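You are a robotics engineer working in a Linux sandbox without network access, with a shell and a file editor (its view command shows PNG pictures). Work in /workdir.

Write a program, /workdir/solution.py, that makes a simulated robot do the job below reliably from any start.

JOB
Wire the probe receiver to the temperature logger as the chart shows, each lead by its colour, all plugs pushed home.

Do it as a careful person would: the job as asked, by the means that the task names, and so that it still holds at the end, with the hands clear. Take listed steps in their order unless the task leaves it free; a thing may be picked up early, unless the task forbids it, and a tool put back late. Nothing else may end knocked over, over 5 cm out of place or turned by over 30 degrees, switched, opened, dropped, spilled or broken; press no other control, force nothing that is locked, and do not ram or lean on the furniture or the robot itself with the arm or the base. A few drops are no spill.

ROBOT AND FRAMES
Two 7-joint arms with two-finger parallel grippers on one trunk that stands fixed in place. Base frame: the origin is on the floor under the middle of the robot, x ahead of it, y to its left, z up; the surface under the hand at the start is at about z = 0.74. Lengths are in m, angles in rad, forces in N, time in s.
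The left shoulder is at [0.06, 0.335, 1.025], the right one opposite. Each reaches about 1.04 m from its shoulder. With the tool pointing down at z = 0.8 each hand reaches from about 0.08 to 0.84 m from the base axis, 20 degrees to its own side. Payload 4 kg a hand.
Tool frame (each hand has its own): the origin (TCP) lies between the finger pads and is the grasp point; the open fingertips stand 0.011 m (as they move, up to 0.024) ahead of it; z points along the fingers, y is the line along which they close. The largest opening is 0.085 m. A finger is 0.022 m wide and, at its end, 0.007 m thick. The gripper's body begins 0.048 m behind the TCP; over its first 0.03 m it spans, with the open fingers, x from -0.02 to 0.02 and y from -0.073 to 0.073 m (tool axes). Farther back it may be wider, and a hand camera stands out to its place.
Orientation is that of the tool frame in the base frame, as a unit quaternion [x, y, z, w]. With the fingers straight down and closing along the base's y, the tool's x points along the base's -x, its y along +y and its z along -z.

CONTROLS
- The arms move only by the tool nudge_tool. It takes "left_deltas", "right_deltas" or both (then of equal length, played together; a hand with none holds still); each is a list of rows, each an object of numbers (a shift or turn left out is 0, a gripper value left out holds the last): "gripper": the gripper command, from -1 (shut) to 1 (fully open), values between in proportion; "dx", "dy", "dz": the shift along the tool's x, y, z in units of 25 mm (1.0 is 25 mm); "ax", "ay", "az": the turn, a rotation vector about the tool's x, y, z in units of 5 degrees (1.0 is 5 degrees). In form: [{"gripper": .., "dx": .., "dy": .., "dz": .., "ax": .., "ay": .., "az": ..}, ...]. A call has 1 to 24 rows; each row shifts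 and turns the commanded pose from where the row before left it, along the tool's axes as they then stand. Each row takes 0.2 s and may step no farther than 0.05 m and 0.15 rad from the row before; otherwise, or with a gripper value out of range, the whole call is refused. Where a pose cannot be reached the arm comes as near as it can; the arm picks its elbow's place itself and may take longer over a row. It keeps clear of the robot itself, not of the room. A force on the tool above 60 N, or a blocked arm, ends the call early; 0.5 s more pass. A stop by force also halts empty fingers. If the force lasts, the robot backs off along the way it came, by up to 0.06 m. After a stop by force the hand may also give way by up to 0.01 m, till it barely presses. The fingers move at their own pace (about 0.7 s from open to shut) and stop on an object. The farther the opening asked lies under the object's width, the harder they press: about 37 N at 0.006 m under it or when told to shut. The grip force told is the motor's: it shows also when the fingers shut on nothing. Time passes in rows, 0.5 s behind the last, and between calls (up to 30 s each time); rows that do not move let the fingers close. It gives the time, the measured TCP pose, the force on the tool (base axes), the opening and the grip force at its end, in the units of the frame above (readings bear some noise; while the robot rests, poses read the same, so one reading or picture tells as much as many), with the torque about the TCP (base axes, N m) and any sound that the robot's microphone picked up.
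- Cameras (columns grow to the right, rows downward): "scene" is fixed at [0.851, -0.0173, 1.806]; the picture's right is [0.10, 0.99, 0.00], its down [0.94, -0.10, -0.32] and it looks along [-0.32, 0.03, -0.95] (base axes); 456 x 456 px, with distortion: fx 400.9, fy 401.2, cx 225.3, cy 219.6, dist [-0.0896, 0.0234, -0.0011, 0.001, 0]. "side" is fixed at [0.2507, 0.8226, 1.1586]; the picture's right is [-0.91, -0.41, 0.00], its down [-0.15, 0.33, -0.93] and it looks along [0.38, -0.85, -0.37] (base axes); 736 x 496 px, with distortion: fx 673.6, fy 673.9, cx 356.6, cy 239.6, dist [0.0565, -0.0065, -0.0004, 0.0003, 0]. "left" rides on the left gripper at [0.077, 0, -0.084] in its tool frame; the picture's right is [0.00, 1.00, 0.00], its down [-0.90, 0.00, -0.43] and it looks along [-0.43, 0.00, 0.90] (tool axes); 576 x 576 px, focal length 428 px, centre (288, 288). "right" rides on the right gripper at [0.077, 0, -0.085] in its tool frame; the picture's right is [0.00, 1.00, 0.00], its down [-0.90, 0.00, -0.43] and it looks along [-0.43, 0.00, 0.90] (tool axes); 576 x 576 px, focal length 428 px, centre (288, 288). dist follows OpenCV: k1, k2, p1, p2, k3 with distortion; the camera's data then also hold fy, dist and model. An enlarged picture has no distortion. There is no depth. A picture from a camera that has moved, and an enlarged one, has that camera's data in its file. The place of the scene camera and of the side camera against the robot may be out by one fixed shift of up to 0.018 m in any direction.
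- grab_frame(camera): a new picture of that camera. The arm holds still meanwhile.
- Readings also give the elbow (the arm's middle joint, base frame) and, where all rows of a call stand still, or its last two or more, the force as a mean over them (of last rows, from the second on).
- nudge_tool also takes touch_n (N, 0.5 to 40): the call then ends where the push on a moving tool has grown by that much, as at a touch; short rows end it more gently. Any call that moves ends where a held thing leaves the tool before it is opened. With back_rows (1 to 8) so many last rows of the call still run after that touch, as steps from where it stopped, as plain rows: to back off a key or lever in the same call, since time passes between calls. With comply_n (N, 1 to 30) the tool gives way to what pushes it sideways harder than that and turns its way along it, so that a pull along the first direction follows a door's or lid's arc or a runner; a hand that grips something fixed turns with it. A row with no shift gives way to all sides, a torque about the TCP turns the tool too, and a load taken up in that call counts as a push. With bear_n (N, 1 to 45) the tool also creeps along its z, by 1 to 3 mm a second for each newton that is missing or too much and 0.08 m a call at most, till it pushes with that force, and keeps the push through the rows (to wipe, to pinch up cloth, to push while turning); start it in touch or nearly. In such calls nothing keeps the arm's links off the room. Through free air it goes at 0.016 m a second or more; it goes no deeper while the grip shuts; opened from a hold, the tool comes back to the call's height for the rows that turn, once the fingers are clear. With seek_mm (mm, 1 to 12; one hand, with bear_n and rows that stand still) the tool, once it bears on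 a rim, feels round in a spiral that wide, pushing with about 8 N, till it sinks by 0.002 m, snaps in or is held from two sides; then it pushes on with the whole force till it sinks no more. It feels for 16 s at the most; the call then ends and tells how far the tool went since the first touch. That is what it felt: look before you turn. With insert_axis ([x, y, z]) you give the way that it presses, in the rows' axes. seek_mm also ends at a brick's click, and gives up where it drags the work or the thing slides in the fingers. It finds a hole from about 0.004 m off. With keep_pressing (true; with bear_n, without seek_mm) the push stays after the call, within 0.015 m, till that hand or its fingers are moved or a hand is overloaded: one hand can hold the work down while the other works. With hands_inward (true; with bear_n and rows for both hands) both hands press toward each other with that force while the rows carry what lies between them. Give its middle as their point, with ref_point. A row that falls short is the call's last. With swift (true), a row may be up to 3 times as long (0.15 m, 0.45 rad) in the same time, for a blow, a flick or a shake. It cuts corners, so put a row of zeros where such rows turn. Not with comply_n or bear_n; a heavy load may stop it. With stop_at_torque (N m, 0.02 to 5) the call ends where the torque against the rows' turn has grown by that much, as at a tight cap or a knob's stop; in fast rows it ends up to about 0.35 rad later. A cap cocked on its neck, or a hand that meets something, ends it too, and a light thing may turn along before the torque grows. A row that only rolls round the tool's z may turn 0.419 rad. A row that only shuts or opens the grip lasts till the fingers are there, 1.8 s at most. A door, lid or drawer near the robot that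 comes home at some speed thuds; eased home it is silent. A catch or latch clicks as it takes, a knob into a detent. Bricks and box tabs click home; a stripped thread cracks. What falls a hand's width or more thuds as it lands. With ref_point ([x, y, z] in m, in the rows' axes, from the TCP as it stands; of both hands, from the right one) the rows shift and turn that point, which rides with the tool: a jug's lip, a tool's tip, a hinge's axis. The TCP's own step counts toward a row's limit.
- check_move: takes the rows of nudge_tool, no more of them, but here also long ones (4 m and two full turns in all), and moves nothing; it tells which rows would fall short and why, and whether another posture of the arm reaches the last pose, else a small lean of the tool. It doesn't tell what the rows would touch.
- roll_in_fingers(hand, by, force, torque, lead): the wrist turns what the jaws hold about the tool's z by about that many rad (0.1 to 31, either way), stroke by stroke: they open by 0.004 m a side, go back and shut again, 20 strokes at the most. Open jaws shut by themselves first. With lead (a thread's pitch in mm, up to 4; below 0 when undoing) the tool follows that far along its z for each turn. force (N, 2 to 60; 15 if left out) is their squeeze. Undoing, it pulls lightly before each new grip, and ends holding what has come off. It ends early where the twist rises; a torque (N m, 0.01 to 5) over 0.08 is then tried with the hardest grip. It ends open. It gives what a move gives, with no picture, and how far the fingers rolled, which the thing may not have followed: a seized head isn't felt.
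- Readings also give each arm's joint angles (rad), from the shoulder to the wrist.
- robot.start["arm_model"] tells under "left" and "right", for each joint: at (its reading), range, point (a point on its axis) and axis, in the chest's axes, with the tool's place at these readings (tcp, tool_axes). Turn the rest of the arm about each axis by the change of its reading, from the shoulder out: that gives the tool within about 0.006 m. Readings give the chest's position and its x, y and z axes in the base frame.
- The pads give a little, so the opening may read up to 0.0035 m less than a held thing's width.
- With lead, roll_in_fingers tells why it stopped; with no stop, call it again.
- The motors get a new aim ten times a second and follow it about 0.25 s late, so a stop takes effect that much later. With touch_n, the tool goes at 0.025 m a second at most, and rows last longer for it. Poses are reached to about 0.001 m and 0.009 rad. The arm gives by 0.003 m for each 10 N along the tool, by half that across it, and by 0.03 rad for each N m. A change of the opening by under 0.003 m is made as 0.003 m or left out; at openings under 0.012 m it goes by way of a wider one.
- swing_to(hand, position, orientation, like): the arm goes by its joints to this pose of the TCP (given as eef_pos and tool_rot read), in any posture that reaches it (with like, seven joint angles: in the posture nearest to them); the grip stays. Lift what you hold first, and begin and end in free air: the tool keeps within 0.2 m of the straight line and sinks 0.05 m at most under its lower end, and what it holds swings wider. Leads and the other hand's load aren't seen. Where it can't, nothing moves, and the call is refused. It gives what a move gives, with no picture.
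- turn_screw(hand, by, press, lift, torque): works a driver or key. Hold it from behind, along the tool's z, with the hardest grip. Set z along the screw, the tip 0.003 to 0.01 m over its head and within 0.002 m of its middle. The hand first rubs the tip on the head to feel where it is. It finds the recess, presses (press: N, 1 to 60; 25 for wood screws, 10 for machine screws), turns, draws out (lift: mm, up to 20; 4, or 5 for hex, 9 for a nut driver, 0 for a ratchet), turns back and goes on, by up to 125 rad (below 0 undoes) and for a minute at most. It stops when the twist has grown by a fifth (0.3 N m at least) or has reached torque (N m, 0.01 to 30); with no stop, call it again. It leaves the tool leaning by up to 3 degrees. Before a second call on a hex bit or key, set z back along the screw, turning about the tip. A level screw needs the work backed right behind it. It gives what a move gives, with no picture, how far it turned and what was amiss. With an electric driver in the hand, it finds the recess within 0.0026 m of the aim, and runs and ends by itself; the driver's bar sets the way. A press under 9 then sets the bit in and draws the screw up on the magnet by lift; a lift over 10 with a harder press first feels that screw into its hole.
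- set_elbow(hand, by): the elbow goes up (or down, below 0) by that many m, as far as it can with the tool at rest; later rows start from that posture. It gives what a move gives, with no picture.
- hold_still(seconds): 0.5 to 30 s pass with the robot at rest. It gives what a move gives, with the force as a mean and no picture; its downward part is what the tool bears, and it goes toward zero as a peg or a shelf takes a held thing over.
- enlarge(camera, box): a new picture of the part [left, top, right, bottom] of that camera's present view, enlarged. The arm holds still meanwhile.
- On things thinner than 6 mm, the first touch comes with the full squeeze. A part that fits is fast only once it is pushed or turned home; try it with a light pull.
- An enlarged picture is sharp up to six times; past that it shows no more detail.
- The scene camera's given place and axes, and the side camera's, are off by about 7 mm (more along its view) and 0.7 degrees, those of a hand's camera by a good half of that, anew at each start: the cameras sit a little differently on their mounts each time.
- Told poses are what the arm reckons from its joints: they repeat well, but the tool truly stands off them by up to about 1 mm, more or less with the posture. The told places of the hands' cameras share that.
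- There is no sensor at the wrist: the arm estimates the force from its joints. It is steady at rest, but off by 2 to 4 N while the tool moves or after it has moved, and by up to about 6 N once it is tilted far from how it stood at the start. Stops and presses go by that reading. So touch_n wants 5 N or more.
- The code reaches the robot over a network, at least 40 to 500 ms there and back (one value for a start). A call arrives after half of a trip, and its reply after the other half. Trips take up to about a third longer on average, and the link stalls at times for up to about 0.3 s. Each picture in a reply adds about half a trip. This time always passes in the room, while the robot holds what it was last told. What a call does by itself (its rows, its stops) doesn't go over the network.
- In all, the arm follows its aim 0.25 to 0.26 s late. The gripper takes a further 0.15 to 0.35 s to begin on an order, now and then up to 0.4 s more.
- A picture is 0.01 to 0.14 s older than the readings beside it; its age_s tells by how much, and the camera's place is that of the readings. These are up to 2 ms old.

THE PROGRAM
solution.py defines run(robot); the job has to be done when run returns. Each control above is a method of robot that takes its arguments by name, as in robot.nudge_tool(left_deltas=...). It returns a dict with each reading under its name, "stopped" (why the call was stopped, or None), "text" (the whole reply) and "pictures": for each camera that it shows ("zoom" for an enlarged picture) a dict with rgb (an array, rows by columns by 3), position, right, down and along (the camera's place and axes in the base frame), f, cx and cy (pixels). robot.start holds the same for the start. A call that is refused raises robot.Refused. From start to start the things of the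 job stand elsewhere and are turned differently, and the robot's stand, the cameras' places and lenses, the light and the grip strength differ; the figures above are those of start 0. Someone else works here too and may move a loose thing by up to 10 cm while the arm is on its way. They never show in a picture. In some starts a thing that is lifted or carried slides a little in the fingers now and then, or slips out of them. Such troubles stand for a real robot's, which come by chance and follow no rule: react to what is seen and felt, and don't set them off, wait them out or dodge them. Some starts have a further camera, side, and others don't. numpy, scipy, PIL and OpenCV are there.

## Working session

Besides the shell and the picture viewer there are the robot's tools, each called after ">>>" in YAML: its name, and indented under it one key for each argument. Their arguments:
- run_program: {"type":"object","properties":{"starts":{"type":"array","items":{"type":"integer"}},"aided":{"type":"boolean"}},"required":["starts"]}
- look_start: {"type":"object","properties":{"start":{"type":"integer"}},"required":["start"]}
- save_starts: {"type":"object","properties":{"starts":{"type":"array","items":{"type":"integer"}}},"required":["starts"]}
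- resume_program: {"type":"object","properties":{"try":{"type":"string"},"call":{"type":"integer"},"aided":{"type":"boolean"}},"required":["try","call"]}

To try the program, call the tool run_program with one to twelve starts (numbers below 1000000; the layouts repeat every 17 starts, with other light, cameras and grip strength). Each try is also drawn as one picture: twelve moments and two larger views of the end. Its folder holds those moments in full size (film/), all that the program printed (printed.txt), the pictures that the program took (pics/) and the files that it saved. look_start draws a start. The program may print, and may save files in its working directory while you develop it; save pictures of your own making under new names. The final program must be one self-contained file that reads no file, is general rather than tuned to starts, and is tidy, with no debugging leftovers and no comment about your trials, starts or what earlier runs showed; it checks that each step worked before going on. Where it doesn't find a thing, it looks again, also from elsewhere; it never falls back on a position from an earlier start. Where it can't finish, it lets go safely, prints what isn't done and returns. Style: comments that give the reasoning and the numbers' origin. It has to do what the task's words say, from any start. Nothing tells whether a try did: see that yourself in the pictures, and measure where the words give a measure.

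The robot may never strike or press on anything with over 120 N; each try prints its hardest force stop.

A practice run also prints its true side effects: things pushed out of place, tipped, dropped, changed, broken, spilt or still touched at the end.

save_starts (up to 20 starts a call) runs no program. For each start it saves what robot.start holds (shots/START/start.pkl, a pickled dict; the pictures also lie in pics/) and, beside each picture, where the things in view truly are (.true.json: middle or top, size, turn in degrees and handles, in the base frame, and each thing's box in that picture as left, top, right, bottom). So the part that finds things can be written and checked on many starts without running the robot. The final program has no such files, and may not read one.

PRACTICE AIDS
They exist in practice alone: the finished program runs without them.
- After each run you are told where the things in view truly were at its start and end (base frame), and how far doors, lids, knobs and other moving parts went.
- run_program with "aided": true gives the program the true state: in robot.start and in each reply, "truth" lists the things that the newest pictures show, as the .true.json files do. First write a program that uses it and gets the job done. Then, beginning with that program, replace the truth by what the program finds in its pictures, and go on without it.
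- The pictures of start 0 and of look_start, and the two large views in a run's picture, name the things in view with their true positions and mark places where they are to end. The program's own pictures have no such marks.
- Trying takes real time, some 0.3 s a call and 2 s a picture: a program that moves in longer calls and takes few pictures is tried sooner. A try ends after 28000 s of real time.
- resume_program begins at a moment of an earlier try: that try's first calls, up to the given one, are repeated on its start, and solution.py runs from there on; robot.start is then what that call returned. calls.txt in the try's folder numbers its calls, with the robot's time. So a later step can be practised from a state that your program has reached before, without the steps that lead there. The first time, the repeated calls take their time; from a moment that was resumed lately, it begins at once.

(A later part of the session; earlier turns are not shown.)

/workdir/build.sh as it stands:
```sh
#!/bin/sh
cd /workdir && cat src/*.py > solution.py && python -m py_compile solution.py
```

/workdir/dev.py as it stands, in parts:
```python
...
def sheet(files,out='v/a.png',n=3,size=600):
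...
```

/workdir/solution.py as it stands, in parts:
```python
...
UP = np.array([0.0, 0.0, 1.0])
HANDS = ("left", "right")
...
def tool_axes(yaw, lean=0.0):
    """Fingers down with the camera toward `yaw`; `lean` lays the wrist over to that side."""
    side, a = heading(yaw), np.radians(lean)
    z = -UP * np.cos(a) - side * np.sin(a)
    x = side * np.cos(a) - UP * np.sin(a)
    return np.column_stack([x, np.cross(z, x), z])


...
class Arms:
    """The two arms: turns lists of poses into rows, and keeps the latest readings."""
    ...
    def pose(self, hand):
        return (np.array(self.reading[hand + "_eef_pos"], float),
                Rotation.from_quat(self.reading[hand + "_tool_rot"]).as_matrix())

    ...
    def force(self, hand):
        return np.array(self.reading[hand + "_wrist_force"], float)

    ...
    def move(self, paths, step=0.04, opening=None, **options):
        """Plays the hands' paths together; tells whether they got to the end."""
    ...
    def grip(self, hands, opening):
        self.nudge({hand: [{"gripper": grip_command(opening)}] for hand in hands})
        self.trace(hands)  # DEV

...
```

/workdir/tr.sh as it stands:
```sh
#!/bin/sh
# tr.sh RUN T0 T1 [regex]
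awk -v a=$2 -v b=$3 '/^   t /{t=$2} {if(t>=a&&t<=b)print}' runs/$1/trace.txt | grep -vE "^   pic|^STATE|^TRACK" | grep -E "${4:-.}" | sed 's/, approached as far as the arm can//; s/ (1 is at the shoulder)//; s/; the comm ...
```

```bash
cd /workdir; cat src/d_plugs.py src/m_arm.py
```

```text
# ---------------------------------------------------------------- colours

# Hue of each lead and the tolerance round it, in degrees; the warm ones lie close together.
HUES = {"red": (2, 10), "orange": (20, 9), "yellow": (44, 10),
        "green": (130, 25), "blue": (221, 18), "purple": (271, 20)}


def likeness(rgb, colour):
    """0 to 1 for each pixel: how much it looks like that lead's plastic."""
    rgb = np.asarray(rgb, np.float32)
    hue, saturation, value = cv2.cvtColor(rgb.reshape(-1, 1, 3), cv2.COLOR_RGB2HSV).reshape(-1, 3).T
    vivid = np.clip((saturation * value / (value + 12) - 0.18) / 0.17, 0, 1)
    if colour == "white":
        like = (1 - vivid) * np.clip((value - 35) / 25, 0, 1)
    elif colour is None:
        like = vivid
    else:
        like = vivid * np.clip(3 - 2.5 * abs(wrap(hue - HUES[colour][0])) / HUES[colour][1], 0, 1)
    return like.reshape(rgb.shape[:-1])


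# ---------------------------------------------------------------- plugs

# A plug along its axis, from the body's middle: half sizes of the body, and (place, radius) of the ends
# of the black boot and of the pin.
BODY = np.array([0.007, 0.007, 0.014])
ROUNDING = 0.003
BOOT = np.array([[-0.014, 0.0045], [-0.022, 0.003]])
PIN = np.array([[0.014, 0.00175], [0.028, 0.00175]])


class Plug:
    """The middle of a plug's body and its axes; the third axis points along the pin."""

    def __init__(self, centre, axes, score=0.0):
        self.centre, self.axes, self.score = np.asarray(centre, float), axes, score

    @classmethod
    def along(cls, centre, axis, face):
        axis = unit(axis)
        face = unit(face - axis * (face @ axis))
        return cls(centre, np.column_stack([face, np.cross(axis, face), axis]))

    @property
    def axis(self):
        return self.axes[:, 2]

    @property
    def tip(self):
        return self.centre + PIN[1, 0] * self.axis

    def into(self, pose):
        return Plug(pose[1].T @ (self.centre - pose[0]), pose[1].T @ self.axes, self.score)

    def out_of(self, pose):
        return Plug(pose[0] + pose[1] @ self.centre, pose[1] @ self.axes, self.score)


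def plug_skeleton():
    """Points on the lines that the plug's outline keeps a radius from: place, line, side, radius, part."""
    e, inner, rows = np.eye(3), BODY - ROUNDING, []
    for k in range(3):
        for i in (-1, 1):
            for j in (-1, 1):
                side = i * e[k - 1] + j * e[k - 2]
                part, count = ("side", 7) if k == 2 else ("end", 4)
                rows += [((side + t * e[k]) * inner, e[k], side, ROUNDING, part) for t in np.linspace(-0.9, 0.9, count)]
    for part, ends, shares in (("boot", BOOT, (0.25, 0.45, 0.65, 0.85)), ("pin", PIN, (0.15, 0.35, 0.55, 0.75))):
        for t in shares:
            place, radius = ends[0] + t * (ends[1] - ends[0])
            rows += [(place * e[2], sign * e[2], 0 * e[2], radius, part) for sign in (-1, 1)]
    return [np.array(column) for column in zip(*rows)]


SKELETON = plug_skeleton()


def outline(eye):
    """The visible outline for a camera at `eye` in the plug's frame: points, outward normals and parts."""
    place, line, side, radius, part = SKELETON
    normal = np.cross(line, place - eye)
    normal /= np.linalg.norm(normal, axis=1, keepdims=True)
    normal *= np.where((normal * side).sum(1) < 0, -1, 1)[:, None]
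    keep = (normal * side).min(1) > -1e-9
    point, normal, part = (place + radius[:, None] * normal)[keep], normal[keep], part[keep]
    # The body's round corners, the pin's tip, and the boot's foot where it shows against the body.
    toward, across = unit([eye[0], eye[1], 0]), unit([-eye[1], eye[0], 0])
    lengthwise = np.cross(unit(eye), across)
    angles = np.radians([30, 60, 120, 150, 210, 240, 300, 330])[:, None]
    fan = np.cos(angles) * across + np.sin(angles) * lengthwise
    extras = [(np.sign(n) * (BODY - ROUNDING) + ROUNDING * n, n, "end") for n in fan]
    extras += [((PIN[1, 0] - 0.0002) * UP + 0.0005 * lengthwise, lengthwise, "tip")]
    if eye[2] < -BODY[2]:
        extras += [(BOOT[0, 0] * UP + BOOT[0, 1] * unit(toward + s * across), lengthwise, "boot") for s in (-0.4, 0, 0.4)]
    point, normal, part = (np.concatenate([old, new]) for old, new in zip((point, normal, part), zip(*extras)))
    # The body hides what lies behind it, and the pin or boot that points at the camera hides some of its edge.
    spans = np.sort([(s * (BODY - 1e-4) - point) / (eye - point + 1e-12) for s in (-1, 1)], 0)
    hidden = (spans[0].max(1) < spans[1].min(1)) & (spans[1].min(1) > 0)
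    girth = np.where(point[:, 2] > 0, PIN[0, 1], BOOT[0, 1]) + 0.0003
    covered = (abs(point @ across) < girth) & (point[:, 2] * np.sign(eye[2]) > 0) & (abs(eye[2]) > BODY[2])
    # An end's edge that is seen nearly along its length tells nothing.
    keep = np.where(np.isin(part, ("side", "end")), ~covered, ~hidden) & ((part != "end") | (abs(normal[:, 2]) > 0.25))
    return point[keep], normal[keep], part[keep]


def edge_profiles(view, plug, colour, reach):
    """How strong an edge of the right kind lies at each offset across each point of the outline."""
    point, normal, part = outline(plug.axes.T @ (view.position - plug.centre))
    point, normal = point @ plug.axes.T, normal @ plug.axes.T
    pixel = np.linalg.norm(plug.centre - view.position) / view.K[0, 0]
    step = max(pixel / 2, reach / 14)
    # The colours on the two sides are taken 0.7 mm off, clear of the sheen on the round edges.
    count, off = int(np.ceil(reach / step)), max(4, int(0.0007 / step))
    offsets = step * np.arange(-count - off, count + off + 1)
    along = np.cross(normal, unit(plug.centre - view.position))
    lines = plug.centre + point[:, None] + offsets[:, None] * normal[:, None]
    along *= np.where(part == "side", 0.0009, 0.0003)[:, None]
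    pixels = view.project(lines + np.array([-1, 0, 1])[:, None, None, None] * along[:, None])
    image, grain = view.smoothed(step / pixel)
    rgb = sample(image, pixels).mean(0)
    like = likeness(rgb, colour)

    def at(values, shift):
        return values[:, off + shift:off + shift + 2 * count + 1]

    inner, outer = at(rgb, -off).max(-1), at(rgb, off).max(-1)
    jump = np.square(at(rgb, 2) - at(rgb, -2)).sum(-1)
    edge = np.sqrt(np.maximum(jump - (1.3 * grain) ** 2, 0)) / (np.maximum(inner, outer) + 25)
    fits = at(like, -off) * (1 if colour == "white" else 1 - 0.9 * at(like, off))
    black = np.clip(2.6 - 3 * inner / (outer + 1), 0, 1)
    edge *= np.select([np.isin(part, ("side", "end"))[:, None], part[:, None] == "boot"], [fits, black], 1.0)
    inside = ((pixels[1, :, count + off] > 2) & (pixels[1, :, count + off] < view.size - 3)).all(1)
    return point, normal, part, offsets[off:-off], edge * inside[:, None], pixel


FAINT = 0.08  # a relative step in colour that is just clear of the pictures' grain
# Shares of the outline that lie on edges: a plug is there if half of it does, and beyond doubt at two thirds.
SEEN, CLEARLY_SEEN = 0.5, 0.65
HOME_GAP = 0.0025  # a plug with less than this under its body is past its snap
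COARSE, FINE = (3, 2.2, 1.6, 1.2, 0.9, 0.7, 0.5, 0.4), (1.6, 1.2, 0.9, 0.7, 0.5, 0.4, 0.3, 0.25, 0.2)
FREE = dict(side=1, end=1, boot=1, pin=0.4, tip=2)
GRIPPED = dict(FREE, side=0, tip=4)
SEATED = dict(FREE, pin=0, tip=0)


def fit_plug(views, guess, colour, shifts, turns, reaches=COARSE, parts=FREE):
    """Pulls the plug's outline onto the edges in the views, in ever narrower bands (mm).

    Each row of `shifts` and `turns` is a direction divided by how far the guess may be off along or about it.
    Each view may see the plug 0.4 mm aside, as an arm stands a little off its readings. The score is the
    share of the outline that ends on an edge.
    """
    centre, axes, slack = guess.centre, guess.axes, np.zeros((len(views), 3))
    prior = block_diag(shifts.T @ shifts, turns.T @ turns, np.eye(slack.size) / (0.0004 if views[1:] else 1e-6) ** 2)
    for reach in np.array(reaches) / 1000:
        matrix = prior.copy()
        vector = prior @ np.r_[guess.centre - centre, rotvec(guess.axes @ axes.T), -slack.ravel()]
        for k, view in enumerate(views):
            point, normal, part, offsets, edge, pixel = edge_profiles(view, Plug(centre + slack[k], axes), colour, 2 * reach)
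            width = max(reach, pixel)
            pull = edge ** 3 * np.exp(-0.5 * (offsets / width) ** 2) + 1e-12
            offset = pull @ offsets / pull.sum(1)
            strength = pull.max(1) ** (1 / 3)
            weight = strength ** 2 / (strength ** 2 + FAINT ** 2) / (1 + (2 * offset / width) ** 2)
            weight *= np.array([parts[name] for name in part]) / max(0.4 * width, 0.5 * pixel) ** 2
            slope = np.column_stack([normal, np.cross(point, normal)] + [normal * (j == k) for j in range(len(views))])
            matrix += slope.T @ (weight[:, None] * slope)
            vector += slope.T @ (weight * offset)
        change = np.linalg.solve(matrix, vector)
        centre, axes, slack = centre + change[:3], turn(change[3:6]) @ axes, slack + change[6:].reshape(-1, 3)
    shares = []
    for view, aside in zip(views, slack):
        *_, part, _, edge, _ = edge_profiles(view, Plug(centre + aside, axes), colour, 0.0002)
        share = edge.max(1) ** 2 / (edge.max(1) ** 2 + FAINT ** 2)
        shares.append(np.average(share, weights=[parts[name] for name in part]))
    return Plug(centre, axes, float(np.mean(shares)))


def plug_spots(flat, seen, colour, step, angles, boot_at):
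    """Likely plugs in a picture to scale, the best first: (pixel, direction of the pin in the picture).

    A plug is a smooth patch of its colour between two long edges, with the black boot at one end. The edges
    matter most for the white one, which in the shade is as grey as the table.
    """
    like, value = likeness(flat, colour) * seen, flat.max(-1)
    near = np.ones((3, 3), np.uint8)
    dx, dy = (cv2.Sobel(flat, -1, *order) / (4 * (cv2.dilate(value, near) + 25))[..., None] for order in ((1, 0), (0, 1)))
    half = int(0.026 / step)
    rows, columns = step * np.mgrid[-half:half + 1, -half:half + 1]

    def mean(image, mask):
        return cv2.filter2D(image.astype(np.float32), -1, (mask / mask.sum()).astype(np.float32))

    scores, directions = [], np.column_stack([np.cos(np.radians(angles)), np.sin(np.radians(angles))])
    for c, s in directions:
        along, across = c * columns + s * rows, c * rows - s * columns
        body, boot = abs(along) < 0.6 * boot_at, (abs(along + boot_at) < 0.003) & (abs(across) < 0.0025)
        edge = np.square(np.float32(c) * dy - np.float32(s) * dx).sum(-1)
        edge = edge / (edge + max(FAINT ** 2, 9 * np.median(edge[seen])))
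        sides = [mean(cv2.dilate(edge, near), body & (abs(across - offset) < 0.001)) for offset in (-0.0078, 0.0078)]
        core = body & (abs(across) < 0.0045)
        dark = np.clip(1.6 - 2 * mean(value, boot) / (mean(value, core) + 1), 0, 1)
        flanks = mean(like, body & (abs(abs(across) - 0.0125) < 0.002)) * (colour != "white")
        scores.append(mean(like * (1 - 0.5 * edge), core) * (0.5 * sum(sides) + np.minimum(*sides) + 1.5 * dark - flanks) / 3.5)
    best = np.argmax(scores, 0)
    return [(peak, directions[best[peak[1], peak[0]]])
            for peak in peaks(np.max(scores, 0).astype(np.float32), 0.25, 2 * int(0.008 / step) + 1)[:10]]


def fit_lying(view, guess, colour, spread=(0,)):
    """A plug that lies on a face, or that its cord props up: at 22 degrees the pin touches the table.

    The fit starts from the guess shifted by each of `spread`, along and across the plug.
    """
    level, fits = unit(guess.axis * [1, 1, 0]), []
    across, shifts = np.cross(UP, level), np.diag(1 / np.array([0.005, 0.005, 0.001]))
    for tilt, ahead, aside in product(np.radians([0, 11, 22]), spread, spread):
        z = TABLE_Z + BODY[0] * np.cos(tilt) + BODY[2] * np.sin(tilt)
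        centre = view.at_height(view.project(guess.centre + ahead * level + aside * across), z)
        start = Plug.along(centre, level * np.cos(tilt) - UP * np.sin(tilt), UP)
        fits.append(fit_plug([view], start, colour, shifts, np.array([UP / 0.2, start.axis / 0.08, across / 0.05])))
    # Most plugs lie flat, so a propped one has to fit better by a margin.
    return max(fits, key=lambda plug: plug.score + 0.1 * plug.axis[2])


def lying_plugs(view, colour, low, high):
    """The plugs of that colour that lie in a rectangle of the table."""
    plan = Plan(low, high, TABLE_Z + 0.010, 0.0015)
    plugs = []
    for pixel, (c, s) in plug_spots(*plan.draw(view, view.smoothed(0.7)[0]), colour, plan.step, np.arange(0, 360, 15), 0.019):
        guess = Plug.along(plan.place(pixel) - 0.003 * UP, c * plan.across + s * plan.down, UP)
        plugs.append(fit_lying(view, guess, colour))
    return sorted(plugs, key=lambda plug: -plug.score)


def find_hanging(view, colour, expected):
    """The likeliest plug that hangs pin down within 0.06 m of the expected place, by this one view, or None."""
    ray = unit(expected - view.position)
    across, step = unit(np.cross(ray, UP)), 0.001
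    down = np.cross(ray, across)
    corner = expected - 0.085 * (across + down)
    image, _ = view.smoothed(0.6 * step * view.K[0, 0] / np.linalg.norm(expected - view.position))
    flat, seen = view.flatten(corner, step * across, step * down, (171, 171), image)
    seen[:25] = seen[-25:] = seen[:, :25] = seen[:, -25:] = False
    # A dark box behind the plug passes for its boot and draws the spot aside, so upright starts beside it are tried too.
    starts = []
    for pixel, (c, s) in plug_spots(flat, seen, colour, step, np.arange(50, 131, 10), 0.0165)[:3]:
        spot = corner + step * (pixel[0] * across + pixel[1] * down)
        starts += [(spot, c * abs(down[2]) * across - s * UP)] + [(spot + aside * across, -UP) for aside in (-0.004, 0, 0.004)]
    plugs = [Plug.along(view.position + scale * (spot - view.position), axis, heading(azimuth(ray) + roll))
             for spot, axis in starts for scale in (0.9, 1.0, 1.1) for roll in (0, 45)]
    plugs = [fit_plug([view], plug, colour, np.eye(3) / 0.015, np.eye(3) / 0.25) for plug in plugs]
    plugs = [plug for plug in plugs if np.linalg.norm(plug.centre - expected) < 0.06]
    return max(plugs, key=lambda plug: plug.score, default=None)


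def fit_hanging(views, guess, colour):
    """The best fit to all the views, from starts spread along the first view's ray and round the plug's axis."""
    ray = unit(guess.centre - views[0].position)
    starts = [Plug.along(guess.centre + depth * ray, unit(guess.axis - UP), heading(roll))
              for depth in (-0.016, -0.008, 0, 0.008, 0.016) for roll in (0, 30, 60)]
    fits = [fit_plug(views, start, colour, np.eye(3) / 0.02, np.eye(3) / 0.3, (4, 3, 2.2, 1.6, 1.2, 0.9)) for start in starts]
    best = max(fits, key=lambda plug: plug.score)
    starts = [Plug(best.centre, best.axes @ turn(np.radians(roll) * UP)) for roll in (0, 22, 45, 68)]
    fits = [fit_plug(views, start, colour, np.eye(3) / 0.02, np.eye(3) / 0.3, FINE) for start in starts]
    return max(fits, key=lambda plug: plug.score)


def fit_held(view, pose, guess, colour):
    """A plug between the pads, in the tool's frame: it can only have slid or turned in the pads' plane."""
    shifts = (pose[1] / [0.006, 0.0007, 0.006]).T
    turns = (pose[1] / [0.03, 0.2, 0.03]).T
    fits = []
    for slide in (-0.005, 0, 0.005):
        for tilt in (-0.2, 0, 0.2):
            start = Plug(guess.centre + slide * guess.axis, turn([0, tilt, 0]) @ guess.axes).out_of(pose)
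            fits.append(fit_plug([view], start, colour, shifts, turns, (3, 2.2) + FINE, GRIPPED).into(pose))
    # Print behind the plug can mimic its edges, so a fit that has turned far has to be clearly the better one.
    return max(fits, key=lambda plug: plug.score - 0.25 * np.linalg.norm(plug.axis - guess.axis))


def fit_seated(view, socket, colour):
    """A plug that stands in that socket, and the gap under its body; only that and its turn about the pin are open."""
    shifts = np.diag(1 / np.array([0.0007, 0.0007, 0.005]))
    turns = np.diag(1 / np.array([0.02, 0.02, 0.4]))
    starts = [Plug.along(socket + (BODY[2] + gap) * UP, -UP, heading(roll))
              for gap in (0, 0.004, 0.008, 0.012) for roll in (0, 30, 60)]
    fits = [fit_plug([view], start, colour, shifts, turns, (2.2,) + FINE, SEATED) for start in starts]
    plug = max(fits, key=lambda plug: plug.score)
    return plug, plug.centre[2] - BODY[2] - socket[2]


# ---------------------------------------------------------------- moving

def yaw_of(axes):
    """The tool's heading, counted so that a turn never crosses the stop of the wrist's last joint."""
    return wrap(azimuth(axes[:, 1]) + 90, 60)


def shifted(pose, by):
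    return pose[0] + by, pose[1]


def backed(pose, by):
    return shifted(pose, -by * pose[1][:, 2])


def split_turn(a, b):
    """The turn from one pose to another, as a turn about the vertical and a rest about the tool's axes."""
    swivel = np.radians(yaw_of(b[1]) - yaw_of(a[1])) * UP
    return swivel, rotvec(a[1].T @ turn(-swivel) @ b[1])


def row_between(a, b):
    shift = a[1].T @ (b[0] - a[0]) / 0.025
    spin = np.degrees(rotvec(a[1].T @ b[1])) / 5
    return dict(zip(("dx", "dy", "dz", "ax", "ay", "az"), map(float, np.r_[shift, spin])))


def grip_command(opening):
    return float(np.clip(2 * opening / WIDE_OPEN - 1, -1, 1))


class Arms:
    """The two arms: turns lists of poses into rows, and keeps the latest readings."""

    def __init__(self, robot):
        self.robot = robot
        self.reading = robot.start
        self.cameras = {hand: Camera(robot.start["pictures"][hand]) for hand in HANDS}

    def pose(self, hand):
        return (np.array(self.reading[hand + "_eef_pos"], float),
                Rotation.from_quat(self.reading[hand + "_tool_rot"]).as_matrix())

    def width(self, hand):
        return self.reading[hand + "_grip_width"]

    def force(self, hand):
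        return np.array(self.reading[hand + "_wrist_force"], float)

    def look(self, hand, at=None, radius=0.04):
        """A picture from a hand's camera; with `at`, an enlarged one of a ball round that place."""
        if at is None:
            reply = self.robot.grab_frame(camera=hand)
            self.truth(reply)  # DEV
            return View(reply["pictures"][hand], self.cameras[hand])
        position, axes = self.pose(hand)
        x, y, z = CAMERA_AXES.T @ (axes.T @ (at - position) - CAMERA_AT)
        half = int(np.clip(FOCAL * radius / z, 48, 288))
        middle = np.clip(288 + FOCAL * np.array([x, y]) / z, half, 576 - half).astype(int)
        reply = self.robot.enlarge(camera=hand, box=[*map(int, middle - half), *map(int, middle + half)])
        self.truth(reply)  # DEV
        return View(reply["pictures"]["zoom"], self.cameras[hand])

    def truth(self, reply):  # DEV
        self.last_truth = reply.get("truth")  # DEV
        self.count = getattr(self, "count", 0) + 1  # DEV
        log("   pic", self.count)  # DEV

    def swing(self, hand, pose, like):
        """Goes to a pose by the joints, ending in the posture nearest to `like`; if that is refused, by rows."""
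        position, quaternion = pose[0].tolist(), Rotation.from_matrix(pose[1]).as_quat().tolist()
        try:
            self.reading = self.robot.swing_to(hand=hand, position=position, orientation=quaternion, like=like)
        except self.robot.Refused:
            self.move({hand: [pose]})
        self.trace([hand])  # DEV

    def nudge(self, rows, **options):
        self.reading = self.robot.nudge_tool(**{hand + "_deltas": some for hand, some in rows.items()}, **options)

    def miss(self, hand, goal):
        """How far a hand is from a pose; a turn counts as it moves a point 0.1 m away."""
        position, axes = self.pose(hand)
        return np.linalg.norm(position - goal[0]) + 0.1 * np.linalg.norm(rotvec(axes.T @ goal[1]))

    def tracks(self, paths, step):
        """Divides {hand: [pose, ...]} into rows, leg by leg; `step` is a row's length, or one for each leg."""
        tracks = {hand: [self.pose(hand)] for hand in paths}
        poses = list(zip(*paths.values()))
        for ends, length in zip(poses, np.broadcast_to(step, len(poses))):
            legs = [(track, track[-1], end, *split_turn(track[-1], end)) for track, end in zip(tracks.values(), ends)]
            # A row may turn 0.15 rad.
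            count = max(max(np.linalg.norm(b[0] - a[0]) / length, np.linalg.norm(a[1].T @ swivel + rest) / 0.12)
                        for _, a, b, swivel, rest in legs)
            for share in np.linspace(0, 1, max(1, int(np.ceil(count))) + 1)[1:]:
                for track, a, b, swivel, rest in legs:
                    track.append((a[0] + share * (b[0] - a[0]), turn(share * swivel) @ a[1] @ turn(share * rest)))
        return {hand: track[1:] for hand, track in tracks.items()}

    def rows(self, tracks):
        """The rows of one call: from where the hands are, along the first 24 poses of their tracks."""
        return {hand + "_deltas": [row_between(a, b) for a, b in zip([self.pose(hand)] + track, track[:24])]
                for hand, track in tracks.items()}

    def can_move(self, paths):
        reply = self.robot.check_move(**self.rows(self.tracks(paths, 0.04)))
        log("   CHECK", reply["text"][:300])  # DEV
        return "short by" not in reply["text"]

    def move(self, paths, step=0.04, opening=None, **options):
        """Plays the hands' paths together; tells whether they got to the end."""
        tracks = self.tracks(paths, step)
        while all(tracks.values()):
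            rows = self.rows(tracks)
            if opening is not None:
                for some in rows.values():
                    some[0]["gripper"] = grip_command(opening)
            self.reading = self.robot.nudge_tool(**rows, **options)
            self.trace(paths, tracks, 23)  # DEV
            short = "out of reach" in self.reading["text"]
            if self.reading["stopped"] or (short and any(self.miss(hand, track[:24][-1]) > 0.05 for hand, track in tracks.items())):
                return False
            tracks = {hand: track[24:] for hand, track in tracks.items()}
            if short and all(tracks.values()):
                way_back = self.tracks({hand: track[:1] for hand, track in tracks.items()}, 0.02)
                tracks = {hand: way_back[hand] + track[1:] for hand, track in tracks.items()}
        return not short

    def grip(self, hands, opening):
        self.nudge({hand: [{"gripper": grip_command(opening)}] for hand in hands})
        self.trace(hands)  # DEV

    def trace(self, hands, tracks=None, last=None):  # DEV
        r = self.reading  # DEV
        extra = [l for l in r["text"].split("\n") if not l.startswith(("stops so far", "clock", "left_", "right_", "chest", "left joints", "right joints"))]  # DEV
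        for h in hands:  # DEV
            p = self.pose(h)[0]  # DEV
            e = "" if tracks is None else ((p - tracks[h][min(last, len(tracks[h]) - 1)][0]) * 1000).round(1)  # DEV
            log("   t", r["clock"], h, p, e, "F", r[h + "_wrist_force"], "w", r[h + "_grip_width"], "q", np.round(r[h + "_joint angles"], 2))  # DEV
        if extra:  # DEV
            log("   NOTE", r["clock"], extra)  # DEV
```

```bash
cd /workdir; ls runs | tail -60 | tr '\n' ' '; echo; ls runs/028_start12221; grep -n "logger" runs/*start15/*.txt runs/*start12221/*.txt | grep -v trace | cut -c1-260 | head -30
```

```text
019_start0 020_start0 021_start0 021_start7 022_start103 022_start105 022_start106 022_start108 022_start110 022_start7 023_start0 023_start105 023_start7 023_start9 024_start0 024_start103 024_start105 024_start106 024_start15 024_start9 025_start0 025_start10 025_start103 025_start105 025_start11 025_start13 025_start14 025_start16 025_start4 025_start6 025_start8 025_start9 026_start1 026_start106 026_start12 026_start15 026_start2 026_start3 026_start5 026_start7 027_start1 027_start106 027_start12 027_start15 027_start2 027_start3 027_start5 027_start7 028_start1111 028_start11110 028_start12221 028_start13332 028_start2222 028_start3333 028_start4444 028_start5555 028_start6666 028_start7777 028_start8888 028_start9999 
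calls.txt
film
film.png
pics
printed.txt
solution.py
state_1006.2.pkl
state_1064.2.pkl
state_112.7.pkl
state_170.8.pkl
state_191.8.pkl
state_232.3.pkl
state_318.2.pkl
state_338.8.pkl
state_381.6.pkl
state_442.9.pkl
state_467.6.pkl
state_501.2.pkl
state_514.9.pkl
state_54.2.pkl
state_547.3.pkl
state_613.3.pkl
state_633.6.pkl
state_678.7.pkl
state_690.7.pkl
state_716.4.pkl
state_73.2.pkl
state_782.8.pkl
state_806.3.pkl
state_849.0.pkl
state_906.8.pkl
state_926.7.pkl
state_963.5.pkl
state_977.1.pkl
trace.txt
```

```bash
cd /workdir; ./tr.sh 028_start12221 436 480 | cut -c1-230 | head -70; cat dev.py | head -60
```

```text
   t 439.4 left [0.7409 0.0332 0.9602] [-0.6  0.   0.1] F [0.2, -2.3, 0.1] w 0.0258 q [ 0.12  1.1  -0.06  0.53 -0.65  1.43 -1.65]
   t 439.4 right [ 0.49   -0.0511  0.9587] [0.8 0.8 0.7] F [-1.6, -1.2, -3.6] w 0.0258 q [ 0.75  0.36 -0.18  2.05  1.28  0.65  1.2 ]
   t 442.9 left [0.6009 0.2492 1.0194] [ 0.9 -0.8 -0.6] F [1.4, -1.7, -0.9] w 0.0258 q [ 0.1   0.62  0.09  1.08 -0.22  1.49 -1.23]
   t 442.9 right [ 0.4798 -0.2196  1.0204] [-0.2  0.4  0.4] F [0.1, -1.4, -0.3] w 0.0258 q [ 0.26  0.31 -0.16  1.59  0.24  1.23  1.6 ]
===== blue 442.9
STEP 442.9 pick ()
   t 448.8 left [0.6673 0.3092 1.0838] [ 0.  -0.8  1.3] F [2.1, -1.9, 1.1] w 0.0847 q [-0.02  0.45 -0.1   1.23  0.08  1.08 -0.08]
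   t 448.8 right [ 0.6669 -0.3106  1.0819] [-0.4 -0.6 -0.6] F [-1.7, -0.5, -1.3] w 0.0847 q [ 0.22  0.44  0.31  1.25 -0.17  1.08  0.08]
   t 450.6 right [ 0.668  -0.3107  1.0828]  F [-2.0, 0.1, -2.5] w 0.0847 q [ 0.06  0.44  0.04  1.24 -0.01  1.08 -0.03]
LYING 0.45 right cross room 0.040 blue [ 0.4608 -0.2117  0.7469] [-0.9938  0.0915 -0.0631] tilt 86.4 roll 74 score 0.97 None
LYING 0.86 right cross room 0.008 blue [ 0.7566 -0.2341  0.7471] [ 0.9969 -0.0724 -0.0311] tilt 88.2 roll 16 score 0.97 None
   berth [-0.0503 -0.0292  0.    ]
   t 458.0 right [ 0.4097 -0.2424  0.8576] [-0.8 -1.5 -1.4] F [-1.7, -0.2, -0.7] w 0.0403 q [ 0.24  0.4  -0.01  2.06  0.02  0.68 -0.35]
CLOSE blue [ 0.4609 -0.2126  0.7465] [-0.9941  0.1002 -0.0425] tilt 87.6 roll 46 score 0.90 None
   t 461.5 right [ 0.4621 -0.212   0.79  ] [1.2 0.6 1. ] F [-0.6, -0.2, -1.4] w 0.0243 q [ 0.28  0.63 -0.    1.94  0.    0.57 -0.38]
   t 463.5 right [ 0.4608 -0.2127  0.7691] [-0.1 -0.1  0.1] F [-0.6, 0.2, -0.2] w 0.0243 q [ 0.28  0.68  0.    1.96 -0.    0.51 -0.38]
   t 464.9 right [ 0.4609 -0.2126  0.7692]  F [-0.5, 0.3, -0.2] w 0.0141 q [ 0.28  0.68  0.    1.96 -0.    0.51 -0.38]
   t 467.6 right [ 0.4105 -0.2424  0.8195] [-0.1 -0.6  0.5] F [0.0, 0.7, -1.4] w 0.0141 q [ 0.22  0.49 -0.03  2.1   0.03  0.55 -0.37]
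STEP 467.6 take_hanging ('left',)
   t 471.8 right [ 0.5798 -0.2586  1.1634] [ 0.2  0.5 -1.6] F [1.1, -0.8, -1.0] w 0.0141 q [ 0.13  0.56 -0.    0.7   0.    1.88 -0.24]
   t 476.9 right [ 0.4011 -0.0114  1.1655] [-0.1  1.3  0.5] F [0.2, 0.3, -1.6] w 0.0141 q [ 0.59  0.4  -0.28  0.99  0.11  1.77 -0.14]
   t 478.5 right [ 0.4013 -0.0134  1.1048] [ 0.1 -0.7 -0.2] F [0.4, -1.5, 0.4] w 0.0141 q [ 0.57  0.38 -0.29  1.21  0.11  1.56 -0.13]
import json,cv2,numpy as np,pickle,glob
def load(path):
    d=json.load(open(path.replace('.png','.json')))
    d={k:(np.array(v,float) if isinstance(v,list) else v) for k,v in d.items()}
    d['rgb']=cv2.imread(path)[:,:,::-1].copy()
    return d
def ray(p,u,v):
    d=p['right']*(u-p['cx'])/p['f']+p['down']*(v-p['cy'])/p['f']+p['along']
    return d/np.linalg.norm(d)
def tri(obs):
    A=np.zeros((3,3));b=np.zeros(3)
    for p,u,v in obs:
        d=ray(p,u,v);M=np.eye(3)-np.outer(d,d);A+=M;b+=M@p['position']
    return np.linalg.solve(A,b)
def onz(p,u,v,z):
    d=ray(p,u,v);return p['position']+d*(z-p['position'][2])/d[2]
def sheet(files,out='v/a.png',n=3,size=600):
    ims=[]
    for f in files:
        im=cv2.imread(f) if isinstance(f,str) else f
        h,w=im.shape[:2];s=size/max(h,w)
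        im=cv2.resize(im,None,fx=s,fy=s,interpolation=cv2.INTER_AREA if s<1 else cv2.INTER_CUBIC)
        c=np.zeros((size,size,3),np.uint8);c[:im.shape[0],:im.shape[1]]=im[:size,:size]
        if isinstance(f,str): cv2.putText(c,f.split('/')[-1][:-4],(5,18),0,0.55,(0,255,255),1,cv2.LINE_AA)
        ims.append(c)
    while len(ims)%n: ims.append(ims[0]*0)
    cv2.imwrite(out,np.vstack([np.hstack(ims[i:i+n]) for i in range(0,len(ims),n)]))
def srcs(*names):
    import os
    return ''.join(open('src/'+f).read() for f in sorted(os.listdir('src')) if f[0] in names)
def overlay(view,plug,outline,half=0.04,size=400):
    c=view.project(plug.centre);r=half*view.K[0,0]/np.linalg.norm(plug.centre-view.position);s=size/2/r
    M=np.array([[s,0,size/2-s*c[0]],[0,s,size/2-s*c[1]]])
    im=cv2.warpAffine(np.ascontiguousarray(view.rgb[:,:,::-1]),M,(size,size),flags=cv2.INTER_CUBIC).clip(0,255)
    im=(255*(im/255)**0.7).astype(np.uint8)
    P,N,part=outline(plug.axes.T@(view.position-plug.centre))
    for p,k in zip(view.project(plug.centre+P@plug.axes.T),part):
        q=M@np.r_[p,1];cv2.circle(im,tuple((q*16).astype(int)),20,dict(side=(0,255,0),end=(255,255,0),tip=(0,0,255),boot=(0,255,255),pin=(255,0,255))[k],-1,cv2.LINE_AA,4)
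    cv2.putText(im,'%.2f'%plug.score,(4,16),0,0.5,(0,255,255),1,cv2.LINE_AA)
    return im
def cams(run,Camera):
    import re
    t=open(f'runs/{run}/trace.txt').read();m=eval(re.search(r'MOUNT (.*)',t).group(1));C={}
    for h,x in zip(('left','right'),m):
        C[h]=Camera(load(f'runs/{run}/pics/000_{h}.png'));C[h].mount=np.array(x)
    return C
def pics(run,t0,t1,filt=None):
    import os
    calls=[l.split() for l in open(f'runs/{run}/calls.txt')]
    times=[float(c[1]) for c in calls if c[3] in('grab_frame','enlarge')]
    fs=[f for f in sorted(glob.glob(f'runs/{run}/pics/*.png'),key=lambda f:int(os.path.basename(f).split('_')[0])) if not os.path.basename(f).startswith('000')]
    fs=fs[len(fs)-len(times):]
    return [f for f,t in zip(fs,times) if t0<=t<=t1 and (not filt or any(k in f for k in filt))]
```

```bash
cd /workdir; awk '$2>436 && $2<480' runs/028_start12221/calls.txt | cut -c1-250; ls *.sh *.py; cat res*.sh 2>/dev/null; cat runs/028_start12221/printed.txt | cut -c1-400
```

```text
206 439.4 s nudge_tool
207 442.9 s nudge_tool
208 443.3 s grab_frame
209 448.8 s nudge_tool
210 450.6 s swing_to
211 451.0 s grab_frame
212 451.5 s grab_frame
213 458.0 s nudge_tool
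214 458.3 s enlarge
215 461.5 s nudge_tool
216 463.5 s nudge_tool
217 464.9 s nudge_tool
218 467.6 s nudge_tool
219 471.8 s nudge_tool
220 472.1 s grab_frame
221 476.9 s nudge_tool
222 478.5 s nudge_tool
at.py
build.sh
dev.py
ed.py
exp1.py
fs.sh
kin0.py
lib0.py
res.py
sm.sh
solution.py
t1.py
t10.py
t11.py
t12.py
t13.py
t14.py
t15.py
t16.py
t17.py
t18.py
t19.py
t2.py
t20.py
t21.py
t3.py
t4.py
t5.py
t6.py
t7.py
t8.py
t9.py
tr.sh
All leads are wired as the chart shows.
```

```bash
cd /workdir; cat res.py; cat src/*.py | sed '/^def run(robot):/,$d' > solution.py; cat >> solution.py <<'EOF'
def run(robot):
    robot.start["pictures"] = {h: {"rgb": np.ones((576, 576, 3))} for h in HANDS}
    arms = Arms(robot)
    def probe(tag):
        r = robot.grab_frame(camera="scene")
        t = [x for x in r["truth"] if "logger" in x["name"]]
        print(tag, r["clock"], arms.pose("right")[0], [(x["name"], x.get("centre", x.get("top")), x.get("yaw")) for x in t], arms.force("right"))
    axes = tool_axes(-5.7)
    probe("begin")
    P = lambda *p: (np.array(p), axes)
    arms.move({"right": [P(0.4105, -0.241, 0.979)]}, opening=0.04); probe("high")
    arms.move({"right": [P(0.4105, -0.241, 0.859)]}); probe("above")
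    arms.move({"right": [P(0.4106, -0.2418, 0.794)]}, step=0.015, opening=0.024); probe("low wide")
    arms.move({"right": [P(0.4609, -0.2126, 0.789)]}, step=0.015); probe("low")
    arms.move({"right": [P(0.4609, -0.2126, 0.769)]}, step=0.004); probe("on")
    arms.grip(["right"], 0); probe("grip")
    arms.move({"right": [P(0.4609, -0.2126, 0.799), P(0.4106, -0.2418, 0.819)]}, step=0.012); probe("lift")
    robot.grab_frame(camera="right")
    top = np.array([0.5798, -0.2586, 1.165])
    low = top - 0.15 * UP
    a = arms.pose("right")[0]
    for s in (0.25, 0.5, 0.75, 1):
        arms.move({"right": [P(*(a + s * (low - a)))]}, step=0.025); probe("up %.2f" % s)
        robot.grab_frame(camera="right")
    for s in (0.5, 1):
        arms.move({"right": [P(*(low + s * (top - low)))]}, step=0.025); probe("top %.2f" % s)
        robot.grab_frame(camera="right")
EOF
python -m py_compile solution.py
```

```text
# usage: res.py RUN CLOCK -> builds solution.py with that state, prints the call number
import sys,os
run,clock=sys.argv[1],float(sys.argv[2])
os.system('./build.sh')
b=open(f'runs/{run}/state_{clock:.1f}.pkl','rb').read()
open('solution.py','a').write(f'\nRESUME = {b!r}\n')
L=[l.split() for l in open(f'runs/{run}/calls.txt')]
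print([(l[0],l[1],l[3]) for l in L if abs(float(l[1])-clock)<0.3])
```

>>> resume_program:
  try: "028_start12221"
  call: 212
  aided: true

```text
start 12221: the program crashed; ended at 452 s after 1 calls; force stops 0; side effects: none; picture: runs/029_start12221/film.png
truly, at the start (base frame, m): red lead middle [0.772, -0.289, 0.742]; red plug middle [0.923, -0.284, 0.747], turned -88.0 degrees; red plug middle [0.62, -0.294, 0.747], turned -88.0 degrees; orange lead middle [0.635, 0.141, 0.742]; orange plug middle [0.786, 0.148, 0.747], turned -87.0 degrees; orange plug middle [0.483, 0.134, 0.747], turned -87.0 degrees; purple lead middle [0.814, 0.23, 0.742]; purple plug middle [0.964, 0.211, 0.747], turned -97.0 degrees; purple plug middle [0.663, 0.25, 0.747], turned -98.0 degrees; blue lead middle [0.609, -0.224, 0.742]; blue plug middle [0.76, -0.235, 0.747], turned -94.0 degrees; blue plug middle [0.458, -0.212, 0.747], turned -95.0 degrees; white lead middle [0.584, 0.391, 0.742]; white plug middle [0.724, 0.448, 0.747], turned -68.0 degrees; white plug middle [0.443, 0.335, 0.747], turned -68.0 degrees; yellow lead middle [0.663, 0.216, 0.742]
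truly, at the end (base frame, m): red lead middle [0.772, -0.289, 0.742]; red plug middle [0.923, -0.284, 0.747], turned -88.0 degrees; red plug middle [0.62, -0.294, 0.747], turned -88.0 degrees; orange lead middle [0.635, 0.141, 0.742]; orange plug middle [0.786, 0.148, 0.747], turned -87.0 degrees; orange plug middle [0.483, 0.134, 0.747], turned -87.0 degrees; purple lead middle [0.736, 0.202, 0.742]; purple plug middle [0.891, 0.217, 0.747], turned -78.0 degrees; purple plug middle [0.583, 0.2, 0.747], turned -89.0 degrees; blue lead middle [0.609, -0.224, 0.742]; blue plug middle [0.76, -0.235, 0.747], turned -94.0 degrees; blue plug middle [0.458, -0.212, 0.747], turned -95.0 degrees; white lead middle [0.627, -0.088, 0.862]; white plug middle [0.711, -0.091, 0.793], turned 0.0 degrees; white plug middle [0.609, -0.051, 0.794], turned 180.0 degrees; yellow lead middle [0.642, -0.171, 0.872]
Traceback (most recent call last):
  File "solution.py", line 1715, in run
    probe("begin")
    ~~~~~^^^^^^^^^
  File "solution.py", line 1713, in probe
    print(tag, r["clock"], arms.pose("right")[0], [(x["name"], x.get("centre", x.get("top")), x.get("yaw")) for x in t], arms.force("right"))
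               ~^^^^^^^^^
KeyError: 'clock'
```

```bash
cd /workdir; sed -i 's/print(tag, r\["clock"\], arms.pose/print(tag, arms.reading["clock"], arms.pose/' solution.py; tail -32 solution.py | head -12; python -m py_compile solution.py
```

```text
        for h, (gain, mount) in state["cameras"].items():  # DEV
            self.arms.cameras[h].gain, self.arms.cameras[h].mount = gain, mount  # DEV
        return True  # DEV


def run(robot):
    robot.start["pictures"] = {h: {"rgb": np.ones((576, 576, 3))} for h in HANDS}
    arms = Arms(robot)
    def probe(tag):
        r = robot.grab_frame(camera="scene")
        t = [x for x in r["truth"] if "logger" in x["name"]]
        print(tag, arms.reading["clock"], arms.pose("right")[0], [(x["name"], x.get("centre", x.get("top")), x.get("yaw")) for x in t], arms.force("right"))
```

>>> resume_program:
  try: "028_start12221"
  call: 212
  aided: true

```text
start 12221: the program ran to its end; ended at 486 s after 34 calls; force stops 0; side effects: blue lead b is still touched; picture: runs/030_start12221/film.png
truly, at the start (base frame, m): red lead middle [0.772, -0.289, 0.742]; red plug middle [0.923, -0.284, 0.747], turned -88.0 degrees; red plug middle [0.62, -0.294, 0.747], turned -88.0 degrees; orange lead middle [0.635, 0.141, 0.742]; orange plug middle [0.786, 0.148, 0.747], turned -87.0 degrees; orange plug middle [0.483, 0.134, 0.747], turned -87.0 degrees; purple lead middle [0.814, 0.23, 0.742]; purple plug middle [0.964, 0.211, 0.747], turned -97.0 degrees; purple plug middle [0.663, 0.25, 0.747], turned -98.0 degrees; blue lead middle [0.609, -0.224, 0.742]; blue plug middle [0.76, -0.235, 0.747], turned -94.0 degrees; blue plug middle [0.458, -0.212, 0.747], turned -95.0 degrees; white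 lead middle [0.584, 0.391, 0.742]; white plug middle [0.724, 0.448, 0.747], turned -68.0 degrees; white plug middle [0.443, 0.335, 0.747], turned -68.0 degrees; yellow lead middle [0.663, 0.216, 0.742]
truly, at the end (base frame, m): red lead middle [0.772, -0.289, 0.742]; red plug middle [0.923, -0.284, 0.747], turned -88.0 degrees; red plug middle [0.62, -0.294, 0.747], turned -88.0 degrees; orange lead middle [0.635, 0.141, 0.742]; orange plug middle [0.786, 0.148, 0.747], turned -87.0 degrees; orange plug middle [0.483, 0.134, 0.747], turned -87.0 degrees; purple lead middle [0.736, 0.202, 0.742]; purple plug middle [0.891, 0.217, 0.747], turned -78.0 degrees; purple plug middle [0.583, 0.2, 0.747], turned -89.0 degrees; blue lead middle [0.619, -0.255, 1.011]; blue plug middle [0.611, -0.258, 0.849], turned -78.0 degrees; blue plug middle [0.577, -0.258, 1.142], turned -96.0 degrees; white lead middle [0.616, -0.089, 0.86]; white plug middle [0.711, -0.091, 0.793], turned 0.0 degrees; white plug middle [0.575, -0.053, 0.793], turned 167.0 degrees; yellow lead middle [0.615, -0.162, 0.866]
begin 451.5 [ 0.6679 -0.3102  1.0825] [] [-1.9  0.  -2.5]
high 454.6 [ 0.4099 -0.2425  0.978 ] [] [1.  0.1 0.4]
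above 456.6 [ 0.4107 -0.241   0.8587] [] [-1.3 -0.6  0.2]
low wide 458.9 [ 0.4111 -0.2416  0.7943] [] [-0.7 -1.3  0.6]
low 461.2 [ 0.4604 -0.2128  0.789 ] [] [-0.5 -0.7 -0.7]
on 463.7 [ 0.461  -0.2128  0.7691] [] [-0.8 -0.6 -0.6]
grip 465.7 [ 0.4614 -0.2126  0.7695] [] [-0.6 -0.6 -0.5]
lift 468.9 [ 0.4095 -0.2422  0.8187] [] [-1.7  0.2 -1.6]
up 0.25 472.1 [ 0.4527 -0.2461  0.8668] [] [-1.1 -0.7 -0.6]
up 0.50 474.6 [ 0.4945 -0.2504  0.9171] [] [-1.2 -0.1 -1. ]
up 0.75 477.3 [ 0.5376 -0.2546  0.9663] [] [-0.5  0.5 -0.8]
up 1.00 479.8 [ 0.5796 -0.2588  1.0145] [] [-0.5  0.2 -2.6]
top 0.50 482.4 [ 0.5794 -0.258   1.0903] [] [-1.1  1.  -1.7]
top 1.00 485.0 [ 0.5802 -0.2578  1.1646] [] [-1.2 -0.4 -0.8]
```

```bash
cd /workdir; ls runs/030_start12221/pics | tr '\n' ' '; python -c "
from dev import *
import glob
fs=sorted(glob.glob('runs/030_start12221/pics/*scene.png'))[-14:]
ims=[]
for f in fs:
    im=cv2.imread(f)[60:330,20:290]; im=cv2.resize(im,(400,400),interpolation=cv2.INTER_CUBIC); cv2.putText(im,f.split('/')[-1],(4,16),0,0.5,(0,255,255),1); ims.append(im)
sheet(ims[:12],n=4,size=400)
"
```

```text
253_right.json 253_right.png 254_scene.json 254_scene.png 256_scene.json 256_scene.png 258_scene.json 258_scene.png 260_scene.json 260_scene.png 262_scene.json 262_scene.png 264_scene.json 264_scene.png 266_scene.json 266_scene.png 268_scene.json 268_scene.png 269_right.json 269_right.png 271_scene.json 271_scene.png 272_right.json 272_right.png 274_scene.json 274_scene.png 275_right.json 275_right.png 277_scene.json 277_scene.png 278_right.json 278_right.png 280_scene.json 280_scene.png 281_right.json 281_right.png 283_scene.json 283_scene.png 284_right.json 284_right.png 286_scene.json 286_scene.png 287_right.json 287_right.png 
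```

View /workdir/v/a.png

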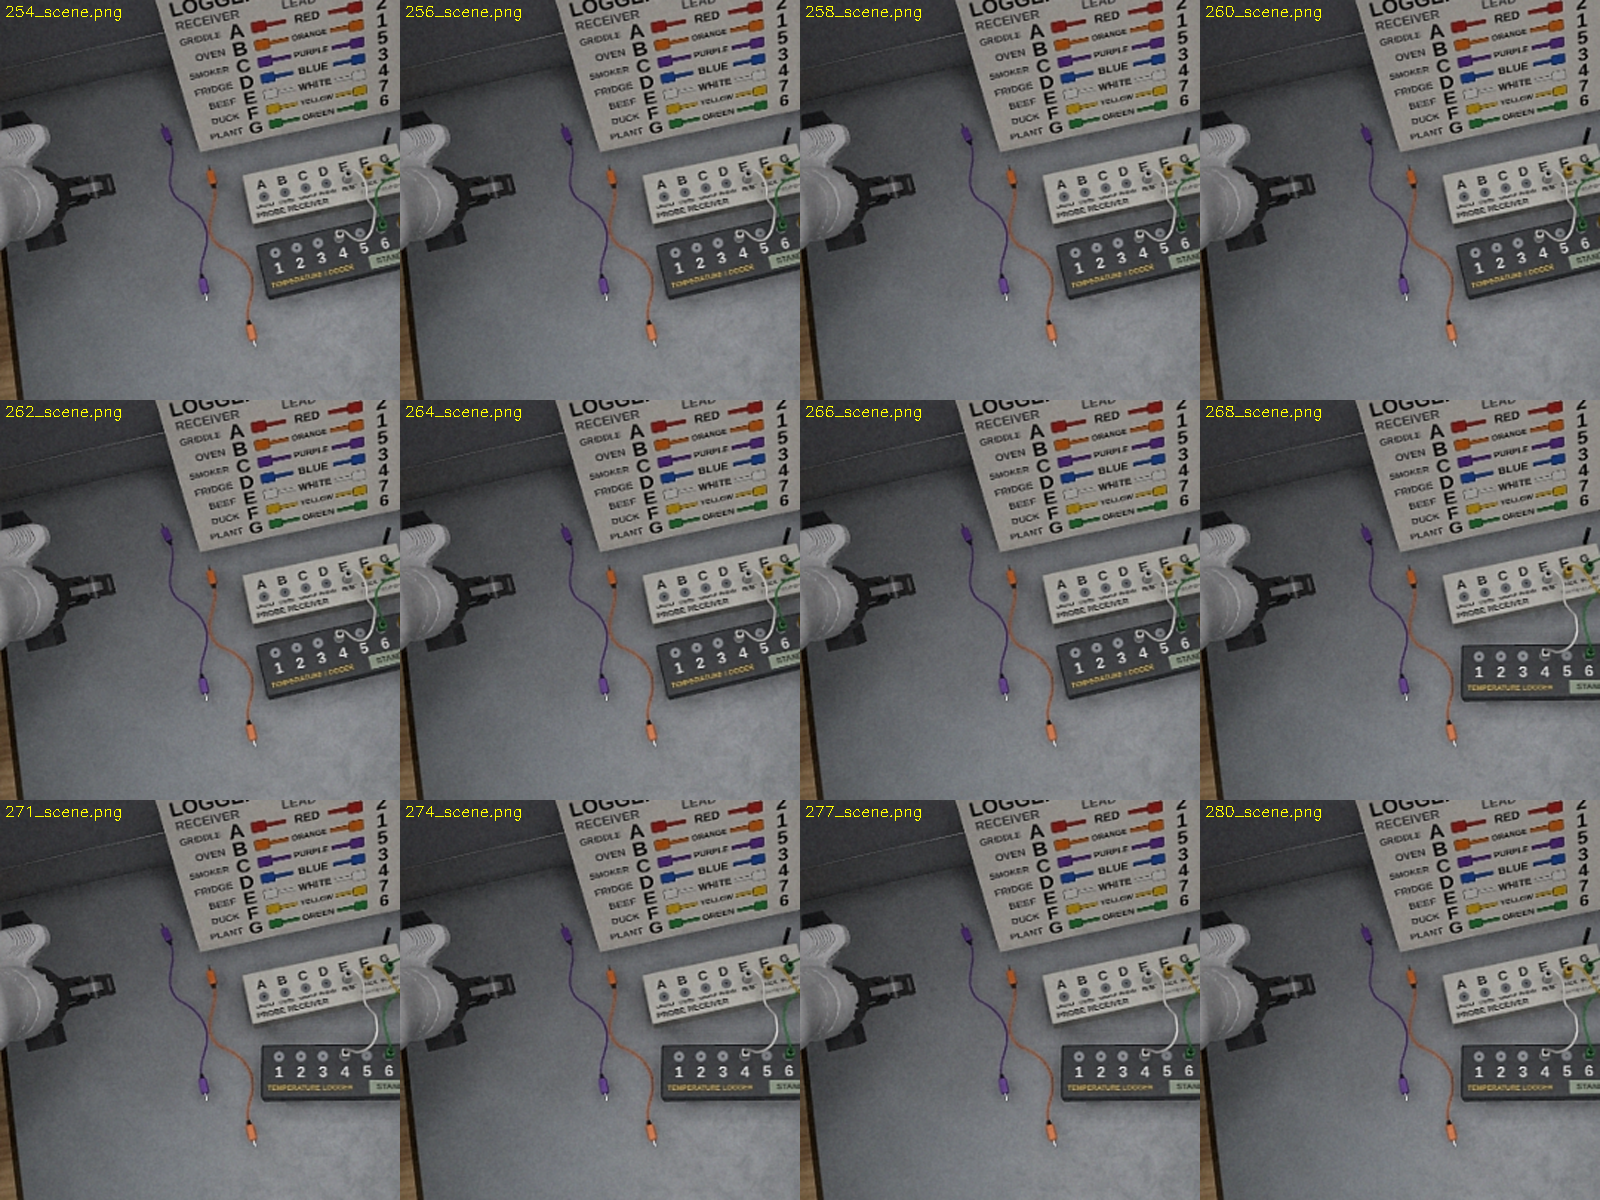

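```bash
cd /workdir; python -c "
from dev import *
d='runs/030_start12221/pics/'
ims=[]
for n in ('260','262','266','268'):
    im=cv2.imread(d+n+'_scene.png')[130:350,200:420]; im=cv2.resize(im,(520,520),interpolation=cv2.INTER_CUBIC); cv2.putText(im,n,(4,16),0,0.5,(0,255,255),1); ims.append(im)
sheet(ims+[d+'253_right.png',d+'269_right.png'],n=3,size=520)
"
```

```text
(no output)
```

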